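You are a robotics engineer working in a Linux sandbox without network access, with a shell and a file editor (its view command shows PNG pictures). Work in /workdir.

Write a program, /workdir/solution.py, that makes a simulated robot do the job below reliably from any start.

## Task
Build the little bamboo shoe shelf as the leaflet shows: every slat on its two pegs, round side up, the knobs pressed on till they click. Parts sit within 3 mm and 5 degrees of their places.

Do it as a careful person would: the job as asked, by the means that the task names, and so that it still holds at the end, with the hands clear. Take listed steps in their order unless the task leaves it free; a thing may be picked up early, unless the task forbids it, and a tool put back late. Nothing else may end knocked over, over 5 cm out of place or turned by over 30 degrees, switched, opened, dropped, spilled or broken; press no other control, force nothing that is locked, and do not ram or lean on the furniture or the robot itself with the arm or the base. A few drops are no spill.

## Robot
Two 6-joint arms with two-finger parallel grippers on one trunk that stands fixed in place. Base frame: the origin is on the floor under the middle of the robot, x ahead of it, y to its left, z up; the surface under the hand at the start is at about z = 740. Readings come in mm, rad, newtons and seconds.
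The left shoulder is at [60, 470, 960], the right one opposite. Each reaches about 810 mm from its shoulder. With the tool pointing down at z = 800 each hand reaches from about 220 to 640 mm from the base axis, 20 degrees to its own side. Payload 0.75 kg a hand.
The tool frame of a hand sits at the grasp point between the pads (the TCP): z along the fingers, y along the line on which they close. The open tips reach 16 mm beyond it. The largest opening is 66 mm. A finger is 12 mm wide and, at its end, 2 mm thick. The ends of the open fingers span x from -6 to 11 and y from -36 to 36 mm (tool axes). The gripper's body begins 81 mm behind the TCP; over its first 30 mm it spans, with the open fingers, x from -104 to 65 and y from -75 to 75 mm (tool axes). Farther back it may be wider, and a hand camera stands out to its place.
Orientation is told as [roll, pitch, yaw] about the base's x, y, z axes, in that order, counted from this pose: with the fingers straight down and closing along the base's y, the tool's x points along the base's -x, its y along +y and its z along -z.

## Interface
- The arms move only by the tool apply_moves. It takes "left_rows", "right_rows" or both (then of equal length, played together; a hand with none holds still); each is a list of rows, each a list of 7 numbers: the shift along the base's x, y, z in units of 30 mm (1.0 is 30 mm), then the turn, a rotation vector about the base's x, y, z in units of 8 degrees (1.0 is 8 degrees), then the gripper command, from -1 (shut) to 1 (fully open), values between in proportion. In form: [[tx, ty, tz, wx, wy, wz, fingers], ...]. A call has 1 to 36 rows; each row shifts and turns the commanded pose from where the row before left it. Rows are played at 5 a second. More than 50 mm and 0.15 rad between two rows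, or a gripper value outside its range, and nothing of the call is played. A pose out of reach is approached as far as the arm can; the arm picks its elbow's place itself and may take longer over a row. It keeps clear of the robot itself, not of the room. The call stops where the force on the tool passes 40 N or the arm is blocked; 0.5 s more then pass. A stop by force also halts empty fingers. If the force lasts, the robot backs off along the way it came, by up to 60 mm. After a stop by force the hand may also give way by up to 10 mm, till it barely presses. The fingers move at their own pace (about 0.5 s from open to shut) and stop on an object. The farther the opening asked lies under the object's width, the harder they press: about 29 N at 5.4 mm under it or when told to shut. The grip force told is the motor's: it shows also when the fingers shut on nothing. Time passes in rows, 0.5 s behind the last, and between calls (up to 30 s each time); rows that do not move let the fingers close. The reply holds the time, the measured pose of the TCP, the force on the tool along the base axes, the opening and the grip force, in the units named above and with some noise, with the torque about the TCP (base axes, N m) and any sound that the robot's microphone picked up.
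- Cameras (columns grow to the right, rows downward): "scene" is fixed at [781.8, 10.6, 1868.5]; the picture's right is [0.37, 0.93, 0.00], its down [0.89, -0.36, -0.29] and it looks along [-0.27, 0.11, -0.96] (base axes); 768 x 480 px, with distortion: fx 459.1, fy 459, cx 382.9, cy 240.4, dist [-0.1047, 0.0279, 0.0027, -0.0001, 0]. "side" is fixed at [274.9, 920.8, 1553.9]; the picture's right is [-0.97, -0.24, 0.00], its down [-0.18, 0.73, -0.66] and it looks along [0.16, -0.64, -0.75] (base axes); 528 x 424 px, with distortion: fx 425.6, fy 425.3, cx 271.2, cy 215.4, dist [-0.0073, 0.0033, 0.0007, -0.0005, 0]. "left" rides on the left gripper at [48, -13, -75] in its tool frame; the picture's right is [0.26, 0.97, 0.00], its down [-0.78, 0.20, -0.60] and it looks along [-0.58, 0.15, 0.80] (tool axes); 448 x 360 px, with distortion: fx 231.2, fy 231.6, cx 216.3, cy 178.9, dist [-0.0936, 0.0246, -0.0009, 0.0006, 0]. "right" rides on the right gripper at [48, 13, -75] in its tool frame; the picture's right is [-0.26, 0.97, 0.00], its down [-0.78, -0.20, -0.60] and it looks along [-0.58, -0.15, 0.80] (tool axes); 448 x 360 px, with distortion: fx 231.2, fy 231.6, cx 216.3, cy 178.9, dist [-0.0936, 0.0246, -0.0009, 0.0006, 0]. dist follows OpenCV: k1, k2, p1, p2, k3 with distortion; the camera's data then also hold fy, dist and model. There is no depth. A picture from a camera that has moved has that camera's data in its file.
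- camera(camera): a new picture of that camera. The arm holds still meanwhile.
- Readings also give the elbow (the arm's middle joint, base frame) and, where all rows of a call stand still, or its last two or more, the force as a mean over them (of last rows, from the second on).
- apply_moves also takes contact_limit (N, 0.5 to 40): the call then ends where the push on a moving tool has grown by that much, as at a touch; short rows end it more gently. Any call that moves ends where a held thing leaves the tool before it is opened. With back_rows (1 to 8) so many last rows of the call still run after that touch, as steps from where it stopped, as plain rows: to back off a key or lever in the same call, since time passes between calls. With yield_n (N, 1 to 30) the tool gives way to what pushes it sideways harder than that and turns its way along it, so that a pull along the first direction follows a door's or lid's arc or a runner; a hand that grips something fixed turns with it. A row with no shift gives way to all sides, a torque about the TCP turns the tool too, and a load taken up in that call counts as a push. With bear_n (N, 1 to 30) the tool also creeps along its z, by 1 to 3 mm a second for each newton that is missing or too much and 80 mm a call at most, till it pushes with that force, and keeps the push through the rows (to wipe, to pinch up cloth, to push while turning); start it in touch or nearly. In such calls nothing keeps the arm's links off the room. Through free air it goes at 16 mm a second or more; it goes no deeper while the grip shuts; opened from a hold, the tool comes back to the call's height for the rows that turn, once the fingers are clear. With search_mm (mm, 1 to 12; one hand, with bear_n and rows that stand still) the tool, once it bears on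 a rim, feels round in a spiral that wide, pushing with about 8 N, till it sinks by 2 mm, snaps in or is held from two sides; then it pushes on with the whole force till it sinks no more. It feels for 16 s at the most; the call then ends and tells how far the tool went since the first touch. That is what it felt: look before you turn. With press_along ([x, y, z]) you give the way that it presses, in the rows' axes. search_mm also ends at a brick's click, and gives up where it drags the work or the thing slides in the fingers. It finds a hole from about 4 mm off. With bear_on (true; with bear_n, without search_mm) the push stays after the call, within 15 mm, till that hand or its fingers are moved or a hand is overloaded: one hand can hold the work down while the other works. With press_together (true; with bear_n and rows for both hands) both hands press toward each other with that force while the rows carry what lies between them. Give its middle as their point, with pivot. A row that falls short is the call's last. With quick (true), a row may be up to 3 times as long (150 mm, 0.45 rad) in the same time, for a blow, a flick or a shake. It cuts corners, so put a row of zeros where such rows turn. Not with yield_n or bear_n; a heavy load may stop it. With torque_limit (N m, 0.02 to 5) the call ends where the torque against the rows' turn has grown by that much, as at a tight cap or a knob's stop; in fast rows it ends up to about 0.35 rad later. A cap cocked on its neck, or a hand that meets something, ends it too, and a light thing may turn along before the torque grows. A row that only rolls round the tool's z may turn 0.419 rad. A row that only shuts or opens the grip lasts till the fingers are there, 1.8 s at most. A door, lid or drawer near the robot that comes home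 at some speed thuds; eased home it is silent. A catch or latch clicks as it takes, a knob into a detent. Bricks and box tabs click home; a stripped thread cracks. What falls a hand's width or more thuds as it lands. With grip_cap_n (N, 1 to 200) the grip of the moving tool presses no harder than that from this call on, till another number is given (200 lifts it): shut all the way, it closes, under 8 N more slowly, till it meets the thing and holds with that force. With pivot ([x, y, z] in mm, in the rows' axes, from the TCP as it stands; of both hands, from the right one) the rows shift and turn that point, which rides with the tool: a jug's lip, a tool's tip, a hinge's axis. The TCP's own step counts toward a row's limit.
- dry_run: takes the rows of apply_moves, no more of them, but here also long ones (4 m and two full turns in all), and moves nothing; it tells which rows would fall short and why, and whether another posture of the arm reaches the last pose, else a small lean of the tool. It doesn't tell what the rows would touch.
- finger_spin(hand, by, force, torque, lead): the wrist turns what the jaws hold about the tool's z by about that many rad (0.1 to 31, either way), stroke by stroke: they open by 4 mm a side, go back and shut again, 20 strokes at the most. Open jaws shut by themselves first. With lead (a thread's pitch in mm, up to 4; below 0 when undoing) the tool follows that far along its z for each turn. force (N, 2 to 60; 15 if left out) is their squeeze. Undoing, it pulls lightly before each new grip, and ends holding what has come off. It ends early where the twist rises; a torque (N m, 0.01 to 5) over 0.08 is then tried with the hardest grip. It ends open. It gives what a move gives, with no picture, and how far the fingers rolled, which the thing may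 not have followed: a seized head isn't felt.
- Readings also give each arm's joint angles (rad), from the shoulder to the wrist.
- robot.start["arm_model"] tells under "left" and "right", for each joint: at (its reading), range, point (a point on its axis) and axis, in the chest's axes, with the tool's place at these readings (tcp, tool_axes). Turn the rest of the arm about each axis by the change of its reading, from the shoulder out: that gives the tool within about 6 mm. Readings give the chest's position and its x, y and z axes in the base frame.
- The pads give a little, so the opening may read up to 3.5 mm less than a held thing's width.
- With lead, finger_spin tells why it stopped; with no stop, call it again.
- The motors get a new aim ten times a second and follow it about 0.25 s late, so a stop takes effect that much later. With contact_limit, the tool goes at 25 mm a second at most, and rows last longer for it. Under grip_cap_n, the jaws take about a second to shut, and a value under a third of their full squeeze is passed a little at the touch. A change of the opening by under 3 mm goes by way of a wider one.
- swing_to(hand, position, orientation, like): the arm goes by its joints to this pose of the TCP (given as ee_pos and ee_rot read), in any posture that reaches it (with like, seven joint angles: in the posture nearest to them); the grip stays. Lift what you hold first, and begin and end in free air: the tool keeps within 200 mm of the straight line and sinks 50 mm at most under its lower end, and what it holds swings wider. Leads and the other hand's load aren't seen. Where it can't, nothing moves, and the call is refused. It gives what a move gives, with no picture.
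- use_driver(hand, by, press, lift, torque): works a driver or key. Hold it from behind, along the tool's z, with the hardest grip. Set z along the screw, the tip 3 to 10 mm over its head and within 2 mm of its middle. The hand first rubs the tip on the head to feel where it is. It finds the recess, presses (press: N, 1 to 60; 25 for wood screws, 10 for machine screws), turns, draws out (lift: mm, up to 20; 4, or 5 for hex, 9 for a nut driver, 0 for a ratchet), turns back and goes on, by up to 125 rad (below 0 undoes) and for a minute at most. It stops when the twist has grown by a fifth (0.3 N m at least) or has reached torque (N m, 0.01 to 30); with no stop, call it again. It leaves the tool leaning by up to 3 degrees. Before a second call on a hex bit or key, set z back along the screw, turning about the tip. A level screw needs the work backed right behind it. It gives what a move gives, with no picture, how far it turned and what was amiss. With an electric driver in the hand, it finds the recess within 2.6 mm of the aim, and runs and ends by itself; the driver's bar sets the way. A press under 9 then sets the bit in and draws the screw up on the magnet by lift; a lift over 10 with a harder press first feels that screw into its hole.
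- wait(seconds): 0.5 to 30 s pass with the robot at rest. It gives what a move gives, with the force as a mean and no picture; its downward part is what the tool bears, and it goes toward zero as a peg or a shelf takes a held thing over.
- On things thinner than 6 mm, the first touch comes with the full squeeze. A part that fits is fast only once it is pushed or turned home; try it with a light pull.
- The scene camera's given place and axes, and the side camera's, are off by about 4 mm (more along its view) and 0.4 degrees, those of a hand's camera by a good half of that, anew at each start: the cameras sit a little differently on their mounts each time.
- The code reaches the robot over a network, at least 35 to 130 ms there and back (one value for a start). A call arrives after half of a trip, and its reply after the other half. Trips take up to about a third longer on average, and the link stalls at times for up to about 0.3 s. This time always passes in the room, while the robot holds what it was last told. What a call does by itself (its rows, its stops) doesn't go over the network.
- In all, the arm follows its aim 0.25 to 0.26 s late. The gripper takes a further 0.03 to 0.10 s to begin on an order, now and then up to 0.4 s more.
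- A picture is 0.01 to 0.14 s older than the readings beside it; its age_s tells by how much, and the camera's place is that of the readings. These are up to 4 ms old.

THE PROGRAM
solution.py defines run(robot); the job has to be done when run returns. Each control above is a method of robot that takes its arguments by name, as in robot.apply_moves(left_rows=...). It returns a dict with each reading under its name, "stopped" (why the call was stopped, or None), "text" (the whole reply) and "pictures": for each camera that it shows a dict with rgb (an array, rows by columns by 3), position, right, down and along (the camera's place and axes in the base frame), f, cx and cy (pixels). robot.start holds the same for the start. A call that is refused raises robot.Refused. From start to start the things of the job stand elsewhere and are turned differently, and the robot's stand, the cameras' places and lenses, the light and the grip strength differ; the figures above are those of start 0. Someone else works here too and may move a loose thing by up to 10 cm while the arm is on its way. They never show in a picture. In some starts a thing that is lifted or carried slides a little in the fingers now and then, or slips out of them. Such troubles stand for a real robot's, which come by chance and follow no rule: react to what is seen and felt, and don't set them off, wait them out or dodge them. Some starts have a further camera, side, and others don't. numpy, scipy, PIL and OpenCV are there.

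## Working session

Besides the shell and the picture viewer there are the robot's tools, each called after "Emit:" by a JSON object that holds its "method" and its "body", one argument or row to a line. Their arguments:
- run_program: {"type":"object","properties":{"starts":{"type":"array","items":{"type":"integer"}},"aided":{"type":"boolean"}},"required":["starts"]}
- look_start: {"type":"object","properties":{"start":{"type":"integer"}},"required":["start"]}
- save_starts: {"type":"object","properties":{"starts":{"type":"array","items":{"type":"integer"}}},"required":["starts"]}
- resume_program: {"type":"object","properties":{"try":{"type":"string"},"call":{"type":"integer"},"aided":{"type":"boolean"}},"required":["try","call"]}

Start 0 reads:
time_s: 0.0
left_ee_pos: [347.0, 233.4, 1093.1]
left_ee_rot: [0.007, 0.009, 0.0]
left_ft_force: [0.7, 0.0, 0.2]
left_torque: [-0.07, -0.05, -0.01]
left_opening: 66.1
left_finger_force: 0.1
left_joint angles: [0.688, 0.058, 0.0, 1.391, 0.002, 1.705, 0.688]
left_elbow: [118.6, 419.7, 1254.6]
right_ee_pos: [280.5, -75.7, 1056.8]
right_ee_rot: [-0.01, 0.005, 0.0]
right_ft_force: [-0.8, -0.3, -0.1]
right_torque: [-0.03, -0.03, 0.01]
right_opening: 66.1
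right_finger_force: 0.1
right_joint angles: [1.061, 0.339, 0.0, 1.119, 0.0, 1.695, 1.059]
right_elbow: [134.3, -331.0, 1224.8]
chest position: [-0.1, -0.1, 960.1]
chest axes: [[1.0, 0.0, 0.0], [0.0, 1.0, 0.0], [0.0, 0.0, 1.0]]
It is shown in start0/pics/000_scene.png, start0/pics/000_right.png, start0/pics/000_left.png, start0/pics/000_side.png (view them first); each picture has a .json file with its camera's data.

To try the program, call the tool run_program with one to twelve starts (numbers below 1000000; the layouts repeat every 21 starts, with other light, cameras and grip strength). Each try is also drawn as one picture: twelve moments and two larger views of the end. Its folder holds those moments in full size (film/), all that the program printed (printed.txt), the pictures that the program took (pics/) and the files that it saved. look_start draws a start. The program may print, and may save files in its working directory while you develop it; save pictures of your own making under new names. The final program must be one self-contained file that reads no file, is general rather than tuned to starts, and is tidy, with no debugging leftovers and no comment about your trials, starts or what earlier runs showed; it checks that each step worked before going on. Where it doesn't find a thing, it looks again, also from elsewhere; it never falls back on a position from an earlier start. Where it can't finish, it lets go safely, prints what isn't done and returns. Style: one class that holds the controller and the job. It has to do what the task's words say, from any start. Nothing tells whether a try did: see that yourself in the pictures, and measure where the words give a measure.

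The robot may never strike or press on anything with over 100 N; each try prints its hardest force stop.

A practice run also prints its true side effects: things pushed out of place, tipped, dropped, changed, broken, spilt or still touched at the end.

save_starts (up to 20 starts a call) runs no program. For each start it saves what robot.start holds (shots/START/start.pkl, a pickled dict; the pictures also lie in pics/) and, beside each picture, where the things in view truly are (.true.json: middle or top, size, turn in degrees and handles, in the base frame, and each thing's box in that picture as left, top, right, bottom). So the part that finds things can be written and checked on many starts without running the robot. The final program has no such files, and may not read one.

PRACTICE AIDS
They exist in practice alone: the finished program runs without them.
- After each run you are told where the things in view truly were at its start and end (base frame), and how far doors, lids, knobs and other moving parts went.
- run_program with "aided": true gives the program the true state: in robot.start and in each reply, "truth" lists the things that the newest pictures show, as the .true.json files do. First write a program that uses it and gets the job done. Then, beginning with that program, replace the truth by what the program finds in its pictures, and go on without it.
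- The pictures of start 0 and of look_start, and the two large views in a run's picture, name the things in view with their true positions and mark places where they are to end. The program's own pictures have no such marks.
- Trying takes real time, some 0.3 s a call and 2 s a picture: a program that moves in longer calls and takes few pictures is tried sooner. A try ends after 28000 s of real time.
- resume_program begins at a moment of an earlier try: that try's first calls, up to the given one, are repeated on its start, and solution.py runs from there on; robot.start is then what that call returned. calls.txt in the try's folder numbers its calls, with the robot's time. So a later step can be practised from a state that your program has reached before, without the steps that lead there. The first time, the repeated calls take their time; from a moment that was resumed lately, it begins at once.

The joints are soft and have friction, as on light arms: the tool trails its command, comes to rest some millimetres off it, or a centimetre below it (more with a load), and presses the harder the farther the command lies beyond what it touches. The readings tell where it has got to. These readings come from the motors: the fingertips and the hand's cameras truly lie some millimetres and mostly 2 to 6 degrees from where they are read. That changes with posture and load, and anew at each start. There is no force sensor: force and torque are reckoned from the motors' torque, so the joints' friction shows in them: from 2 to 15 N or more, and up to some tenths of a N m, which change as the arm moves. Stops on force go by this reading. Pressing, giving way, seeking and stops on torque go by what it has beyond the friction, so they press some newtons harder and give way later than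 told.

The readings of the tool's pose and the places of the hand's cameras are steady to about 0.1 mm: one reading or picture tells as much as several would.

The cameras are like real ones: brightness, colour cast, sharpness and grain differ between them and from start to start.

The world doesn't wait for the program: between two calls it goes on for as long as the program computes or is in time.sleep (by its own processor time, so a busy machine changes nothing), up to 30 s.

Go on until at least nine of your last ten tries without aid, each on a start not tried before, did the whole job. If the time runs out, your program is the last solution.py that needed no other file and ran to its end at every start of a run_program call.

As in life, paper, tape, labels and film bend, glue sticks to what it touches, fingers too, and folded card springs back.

```bash
cd /workdir; ls -laR . | head -60; for f in start0/pics/*.json; do echo $f; cat $f; echo; done; nproc; free -g; python3 -V
```

```text
.:
total 16
drwxr-xr-x  4 agent agent 4096 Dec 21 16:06 .
drwxr-xr-x 22 root  root  4096 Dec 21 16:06 ..
drwxr-xr-x  2 agent agent 4096 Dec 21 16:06 pics
drwxr-xr-x  3 agent agent 4096 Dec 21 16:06 start0

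./pics:
total 8
drwxr-xr-x 2 agent agent 4096 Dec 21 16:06 .
drwxr-xr-x 4 agent agent 4096 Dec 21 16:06 ..

./start0:
total 12
drwxr-xr-x 3 agent agent 4096 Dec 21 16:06 .
drwxr-xr-x 4 agent agent 4096 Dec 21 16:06 ..
drwxr-xr-x 2 agent agent 4096 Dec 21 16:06 pics

./start0/pics:
total 1396
drwxr-xr-x 2 agent agent   4096 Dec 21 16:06 .
drwxr-xr-x 3 agent agent   4096 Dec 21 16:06 ..
-rw-r--r-- 1 agent agent    273 Jan  1  1970 000_left.json
-rw-r--r-- 1 agent agent 249302 Jan  1  1970 000_left.png
-rw-r--r-- 1 agent agent    277 Jan  1  1970 000_right.json
-rw-r--r-- 1 agent agent 224668 Jan  1  1970 000_right.png
-rw-r--r-- 1 agent agent    272 Jan  1  1970 000_scene.json
-rw-r--r-- 1 agent agent 549653 Jan  1  1970 000_scene.png
-rw-r--r-- 1 agent agent    276 Jan  1  1970 000_side.json
-rw-r--r-- 1 agent agent 373508 Jan  1  1970 000_side.png
start0/pics/000_left.json
{"position": [301.4, 220.6, 1168.2], "right": [-0.2546, 0.967, 0.0085], "down": [0.7822, 0.2007, 0.5898], "along": [0.5687, 0.1569, -0.8075], "f": 231.2, "cx": 216.3, "cy": 178.9, "fy": 231.6, "dist": [-0.0936, 0.0246, -0.0009, 0.0006, 0], "model": "radial", "age_s": 0.04}
start0/pics/000_right.json
{"position": [233.6, -61.5, 1132.3], "right": [0.2556, 0.9667, -0.0126], "down": [0.7791, -0.1981, 0.5948], "along": [0.5725, -0.1618, -0.8039], "f": 231.2, "cx": 216.3, "cy": 178.9, "fy": 231.6, "dist": [-0.0936, 0.0246, -0.0009, 0.0006, 0], "model": "radial", "age_s": 0.028}
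start0/pics/000_scene.json
{"position": [781.8, 10.6, 1868.5], "right": [0.3727, 0.928, 0.0], "down": [0.8868, -0.3562, -0.2946], "along": [-0.2734, 0.1098, -0.9556], "f": 459.1, "cx": 382.9, "cy": 240.4, "fy": 459.0, "dist": [-0.1047, 0.0279, 0.0027, -0.0001, 0], "model": "radial", "age_s": 0.076}
start0/pics/000_side.json
{"position": [274.9, 920.8, 1553.9], "right": [-0.9706, -0.2408, 0.0], "down": [-0.1802, 0.7265, -0.6631], "along": [0.1597, -0.6436, -0.7485], "f": 425.6, "cx": 271.2, "cy": 215.4, "fy": 425.3, "dist": [-0.0073, 0.0033, 0.0007, -0.0005, 0], "model": "radial", "age_s": 0.058}
2
               total        used        free      shared  buff/cache   available
Mem:               3           0           3           0           0           3
Swap:              0           0           0
Python 3.13.15
```

View /workdir/start0/pics/000_scene.png

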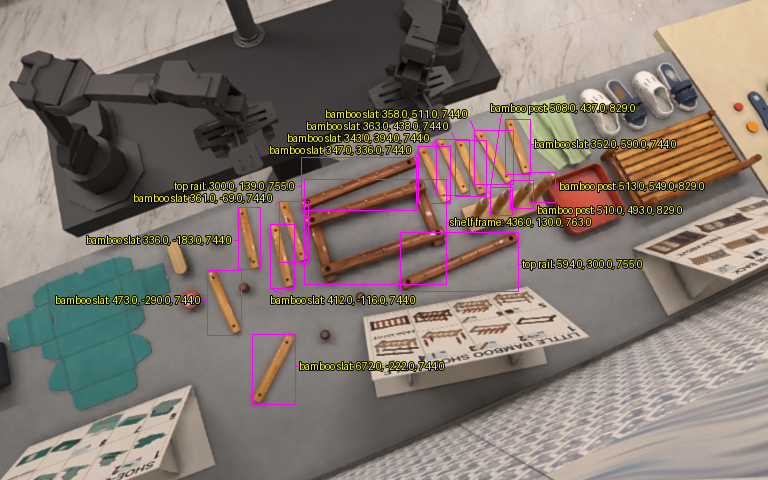

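View /workdir/start0/pics/000_right.png

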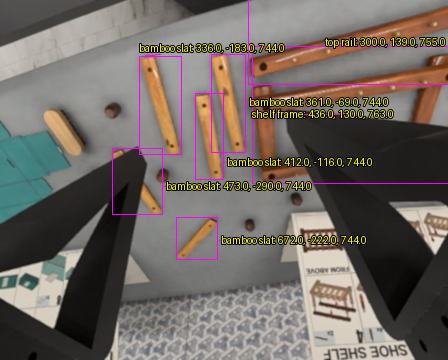

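View /workdir/start0/pics/000_left.png

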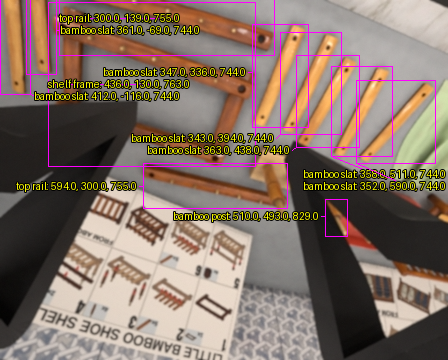

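View /workdir/start0/pics/000_side.png

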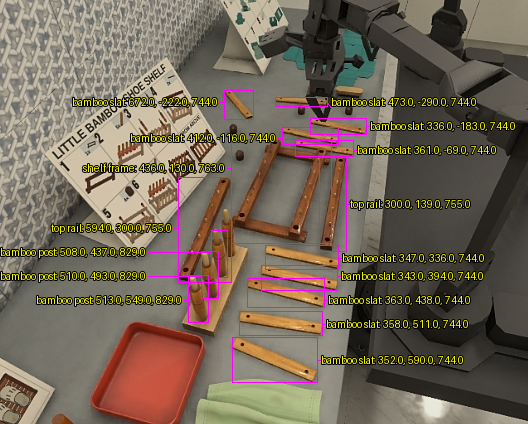

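Emit:
{"method": "save_starts", "body": {
  "starts": [0,1,2,3,4,5,6,7,8,9,10,11,12,13,14,15,16,17,18,19]
}}

```text
shots/0: start.pkl, pics/000_scene.true.json, pics/000_right.true.json, pics/000_left.true.json, pics/000_side.true.json
shots/1: start.pkl, pics/000_scene.true.json, pics/000_right.true.json, pics/000_left.true.json, pics/000_side.true.json
shots/2: start.pkl, pics/000_scene.true.json, pics/000_right.true.json, pics/000_left.true.json, pics/000_side.true.json
shots/3: start.pkl, pics/000_scene.true.json, pics/000_right.true.json, pics/000_left.true.json, pics/000_side.true.json
shots/4: start.pkl, pics/000_scene.true.json, pics/000_right.true.json, pics/000_left.true.json, pics/000_side.true.json
shots/5: start.pkl, pics/000_scene.true.json, pics/000_right.true.json, pics/000_left.true.json, pics/000_side.true.json
shots/6: start.pkl, pics/000_scene.true.json, pics/000_right.true.json, pics/000_left.true.json, pics/000_side.true.json
shots/7: start.pkl, pics/000_scene.true.json, pics/000_right.true.json, pics/000_left.true.json, pics/000_side.true.json
shots/8: start.pkl, pics/000_scene.true.json, pics/000_right.true.json, pics/000_left.true.json, pics/000_side.true.json
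shots/9: start.pkl, pics/000_scene.true.json, pics/000_right.true.json, pics/000_left.true.json, pics/000_side.true.json
shots/10: start.pkl, pics/000_scene.true.json, pics/000_right.true.json, pics/000_left.true.json, pics/000_side.true.json
shots/11: start.pkl, pics/000_scene.true.json, pics/000_right.true.json, pics/000_left.true.json, pics/000_side.true.json
shots/12: start.pkl, pics/000_scene.true.json, pics/000_right.true.json, pics/000_left.true.json, pics/000_side.true.json
shots/13: start.pkl, pics/000_scene.true.json, pics/000_right.true.json, pics/000_left.true.json, pics/000_side.true.json
shots/14: start.pkl, pics/000_scene.true.json, pics/000_right.true.json, pics/000_left.true.json, pics/000_side.true.json
shots/15: start.pkl, pics/000_scene.true.json, pics/000_right.true.json, pics/000_left.true.json, pics/000_side.true.json
shots/16: start.pkl, pics/000_scene.true.json, pics/000_right.true.json, pics/000_left.true.json, pics/000_side.true.json
shots/17: start.pkl, pics/000_scene.true.json, pics/000_right.true.json, pics/000_left.true.json, pics/000_side.true.json
shots/18: start.pkl, pics/000_scene.true.json, pics/000_right.true.json, pics/000_left.true.json, pics/000_side.true.json
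shots/19: start.pkl, pics/000_scene.true.json, pics/000_right.true.json, pics/000_left.true.json, pics/000_side.true.json
```

Emit:
{"method": "save_starts", "body": {
  "starts": [20]
}}

```text
shots/20: start.pkl, pics/000_scene.true.json, pics/000_right.true.json, pics/000_left.true.json, pics/000_side.true.json
```

```bash
cd /workdir; ls shots/0 shots/0/pics; cat shots/0/pics/000_scene.true.json; echo; python3 -c "
import pickle
d=pickle.load(open('shots/0/start.pkl','rb'))
for k,v in d.items():
    if k=='pictures':
        for c,p in v.items():
            print(c,{a:(b if a!='rgb' else b.shape) for a,b in p.items()})
    else: print(k,v)
"
```

```text
shots/0:
pics
start.pkl

shots/0/pics:
000_left.json
000_left.png
000_left.true.json
000_right.json
000_right.png
000_right.true.json
000_scene.json
000_scene.png
000_scene.true.json
000_side.json
000_side.png
000_side.true.json
{"time_s": 0.0, "things": [{"name": "shelf frame", "centre": [436.0, 130.0, 763.0], "size": [324.0, 190.0, 46.0], "yaw": -93.0, "tilt": 0, "foot_top_z": [740.0, 786.0], "box": [304, 179, 446, 284]}, {"name": "bamboo slat", "centre": [347.0, 336.0, 744.0], "size": [23.0, 170.0, 9.0], "yaw": -90.0, "tilt": 0, "foot_top_z": [740.0, 749.0], "box": [418, 146, 450, 203]}, {"name": "bamboo slat", "centre": [361.0, -69.0, 744.0], "size": [23.0, 170.0, 9.0], "yaw": -90.0, "tilt": 0, "foot_top_z": [740.0, 749.0], "box": [279, 201, 308, 262]}, {"name": "bamboo slat", "centre": [343.0, 394.0, 744.0], "size": [23.0, 170.0, 9.0], "yaw": -90.0, "tilt": 0, "foot_top_z": [740.0, 749.0], "box": [436, 139, 469, 195]}, {"name": "bamboo slat", "centre": [412.0, -116.0, 744.0], "size": [23.0, 170.0, 9.0], "yaw": -95.0, "tilt": 0, "foot_top_z": [740.0, 749.0], "box": [270, 224, 294, 288]}, {"name": "bamboo slat",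 "centre": [363.0, 438.0, 744.0], "size": [23.0, 170.0, 9.0], "yaw": -93.0, "tilt": 0, "foot_top_z": [740.0, 749.0], "box": [455, 140, 486, 196]}, {"name": "bamboo slat", "centre": [336.0, -183.0, 744.0], "size": [23.0, 170.0, 9.0], "yaw": -94.0, "tilt": 0, "foot_top_z": [740.0, 749.0], "box": [238, 207, 260, 269]}, {"name": "bamboo slat", "centre": [358.0, 511.0, 744.0], "size": [23.0, 170.0, 9.0], "yaw": -85.0, "tilt": 0, "foot_top_z": [740.0, 749.0], "box": [474, 130, 513, 184]}, {"name": "bamboo slat", "centre": [672.0, -222.0, 744.0], "size": [23.0, 170.0, 9.0], "yaw": 43.0, "tilt": 0, "foot_top_z": [740.0, 749.0], "box": [252, 334, 295, 404]}, {"name": "bamboo slat", "centre": [352.0, 590.0, 744.0], "size": [23.0, 170.0, 9.0], "yaw": 80.0, "tilt": 0, "foot_top_z": [740.0, 749.0], "box": [505, 119, 530, 174]}, {"name": "bamboo slat", "centre": [473.0, -290.0, 744.0], "size": [23.0, 170.0, 9.0], "yaw": -84.0, "tilt": 0, "foot_top_z": [740.0, 749.0], "box": [207, 270, 241, 335]}, {"name": "top rail", "centre": [300.0, 139.0, 755.0], "size": [324.0, 28.0, 30.0], "yaw": -88.0, "tilt": 0, "foot_top_z": [740.0, 770.0], "box": [301, 157, 416, 210]}, {"name": "top rail", "centre": [594.0, 300.0, 755.0], "size": [324.0, 28.0, 30.0], "yaw": 91.0, "tilt": 0, "foot_top_z": [740.0, 770.0], "box": [400, 232, 518, 291]}, {"name": "bamboo post", "centre": [513.0, 549.0, 829.0], "size": [23.0, 24.0, 164.0], "yaw": -92.0, "tilt": 0, "foot_top_z": [747.0, 911.0], "box": [529, 172, 555, 202]}, {"name": "bamboo post", "centre": [510.0, 493.0, 829.0], "size": [23.0, 24.0, 164.0], "yaw": -92.0, "tilt": 0, "foot_top_z": [747.0, 911.0], "box": [510, 180, 533, 208]}, {"name": "bamboo post", "centre": [508.0, 437.0, 829.0], "size": [23.0, 24.0, 164.0], "yaw": -92.0, "tilt": 0, "foot_top_z": [747.0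, 911.0], "box": [490, 187, 512, 215]}]}
stopped None
text time_s: 0.0
left_ee_pos: [347.0, 233.4, 1093.1]
left_ee_rot: [0.007, 0.009, 0.0]
left_ft_force: [0.7, 0.0, 0.2]
left_torque: [-0.07, -0.05, -0.01]
left_opening: 66.1
left_finger_force: 0.1
left_joint angles: [0.688, 0.058, 0.0, 1.391, 0.002, 1.705, 0.688]
left_elbow: [118.6, 419.7, 1254.6]
right_ee_pos: [280.5, -75.7, 1056.8]
right_ee_rot: [-0.01, 0.005, 0.0]
right_ft_force: [-0.8, -0.3, -0.1]
right_torque: [-0.03, -0.03, 0.01]
right_opening: 66.1
right_finger_force: 0.1
right_joint angles: [1.061, 0.339, 0.0, 1.119, 0.0, 1.695, 1.059]
right_elbow: [134.3, -331.0, 1224.8]
chest position: [-0.1, -0.1, 960.1]
chest axes: [[1.0, 0.0, 0.0], [0.0, 1.0, 0.0], [0.0, 0.0, 1.0]]
time_s 0.0
left_ee_pos [347.0, 233.4, 1093.1]
left_ee_rot [0.007, 0.009, 0.0]
left_ft_force [0.7, 0.0, 0.2]
left_torque [-0.07, -0.05, -0.01]
left_opening 66.1
left_finger_force 0.1
left_joint angles [0.688, 0.058, 0.0, 1.391, 0.002, 1.705, 0.688]
left_elbow [118.6, 419.7, 1254.6]
right_ee_pos [280.5, -75.7, 1056.8]
right_ee_rot [-0.01, 0.005, 0.0]
right_ft_force [-0.8, -0.3, -0.1]
right_torque [-0.03, -0.03, 0.01]
right_opening 66.1
right_finger_force 0.1
right_joint angles [1.061, 0.339, 0.0, 1.119, 0.0, 1.695, 1.059]
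right_elbow [134.3, -331.0, 1224.8]
chest position [-0.1, -0.1, 960.1]
chest axes [[1.0, 0.0, 0.0], [0.0, 1.0, 0.0], [0.0, 0.0, 1.0]]
scene {'position': array([ 781.8,   10.6, 1868.5]), 'right': array([0.3727, 0.928 , 0.    ]), 'down': array([ 0.8868, -0.3562, -0.2946]), 'along': array([-0.2734,  0.1098, -0.9556]), 'f': 459.1, 'cx': 382.9, 'cy': 240.4, 'fy': 459.0, 'dist': array([-1.047e-01,  2.790e-02,  2.700e-03, -1.000e-04,  0.000e+00]), 'model': 'radial', 'age_s': 0.076, 'rgb': (480, 768, 3)}
right {'position': array([ 233.6,  -61.5, 1132.3]), 'right': array([ 0.2556,  0.9667, -0.0126]), 'down': array([ 0.7791, -0.1981,  0.5948]), 'along': array([ 0.5725, -0.1618, -0.8039]), 'f': 231.2, 'cx': 216.3, 'cy': 178.9, 'fy': 231.6, 'dist': array([-0.0936,  0.0246, -0.0009,  0.0006,  0.    ]), 'model': 'radial', 'age_s': 0.028, 'rgb': (360, 448, 3)}
left {'position': array([ 301.4,  220.6, 1168.2]), 'right': array([-0.2546,  0.967 ,  0.0085]), 'down': array([0.7822, 0.2007, 0.5898]), 'along': array([ 0.5687,  0.1569, -0.8075]), 'f': 231.2, 'cx': 216.3, 'cy': 178.9, 'fy': 231.6, 'dist': array([-0.0936,  0.0246, -0.0009,  0.0006,  0.    ]), 'model': 'radial', 'age_s': 0.04, 'rgb': (360, 448, 3)}
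side {'position': array([ 274.9,  920.8, 1553.9]), 'right': array([-0.9706, -0.2408,  0.    ]), 'down': array([-0.1802,  0.7265, -0.6631]), 'along': array([ 0.1597, -0.6436, -0.7485]), 'f': 425.6, 'cx': 271.2, 'cy': 215.4, 'fy': 425.3, 'dist': array([-0.0073,  0.0033,  0.0007, -0.0005,  0.    ]), 'model': 'radial', 'age_s': 0.058, 'rgb': (424, 528, 3)}
arm_model {'left': {'at': [0.68853, 0.05707, 0.0, 1.39103, 0.0014, 1.70588, 0.68696], 'range': [[-3.05433, 3.05433], [-1.81514, 1.22173], [0.0, 0.0], [0.03491, 3.10669], [-3.05433, 3.05433], [-1.8326, 2.19911], [-3.05433, 3.05433]], 'point': [[60.0, 470.0, -48.0], [60.0, 470.0, 0.0], [60.0, 470.0, 0.0], [119.1, 421.4, 296.1], [272.4, 295.2, 320.6], [349.0, 232.2, 332.8], [348.0, 232.9, 228.1]], 'axis': [[0.0, 0.0, -1.0], [0.6353, 0.7722, 0.0], [0.0, 0.0, 0.0], [0.6353, 0.7722, 0.0], [-0.7664, 0.6306, -0.1224], [0.6355, 0.7721, -0.0014], [0.0103, -0.0067, 0.9999]], 'slides': [False, False, False, False, False, False, False], 'tcp': [347.1, 233.5, 133.1], 'tool_axes': [[-1.0, 0.0009, 0.0096], [0.0009, 1.0, 0.0067], [-0.0095, 0.0067, -0.9999]]}, 'right': {'at': [1.06151, 0.33929, 0.0, 1.11963, -0.00052, 1.69506, 1.05994], 'range': [[-3.05433, 3.05433], [-1.81514, 1.22173], [0.0, 0.0], [0.03491, 3.10669], [-3.05433, 3.05433], [-1.8326, 2.19911], [-3.05433, 3.05433]], 'point': [[60.0, -470.0, -48.1], [60.0, -470.0, 0.0], [60.0, -470.0, 0.0], [136.0, -333.8, 263.1], [232.9, -160.3, 285.4], [281.4, -73.5, 296.6], [280.8, -74.7, 191.9]], 'axis': [[0.0, 0.0, 1.0], [-0.8731, 0.4875, 0.0], [0.0, 0.0, 0.0], [-0.8731, 0.4875, 0.0], [0.4844, 0.8677, 0.1118], [-0.8731, 0.4876, -0.0005], [-0.0055, -0.011, -0.9999]], 'slides': [False, False, False, False, False, False, False], 'tcp': [280.4, -75.7, 96.9], 'tool_axes': [[-1.0, -0.0008, 0.0047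], [-0.0008, 0.9999, -0.011], [-0.0047, -0.011, -0.9999]]}}
```

```bash
cd /workdir; mkdir -p v; python3 -c "
import cv2
im=cv2.imread('shots/0/pics/000_scene.png')
cv2.imwrite('v/a.png',cv2.resize(im[100:420,180:640],None,fx=3,fy=3,interpolation=cv2.INTER_CUBIC))
im=cv2.imread('shots/0/pics/000_side.png')
cv2.imwrite('v/b.png',cv2.resize(im[40:400,20:400],None,fx=3,fy=3,interpolation=cv2.INTER_CUBIC))
im=cv2.imread('shots/0/pics/000_left.png')
cv2.imwrite('v/c.png',cv2.resize(im[::-1,::-1],None,fx=3,fy=3,interpolation=cv2.INTER_CUBIC))
"
```

```text
(no output)
```

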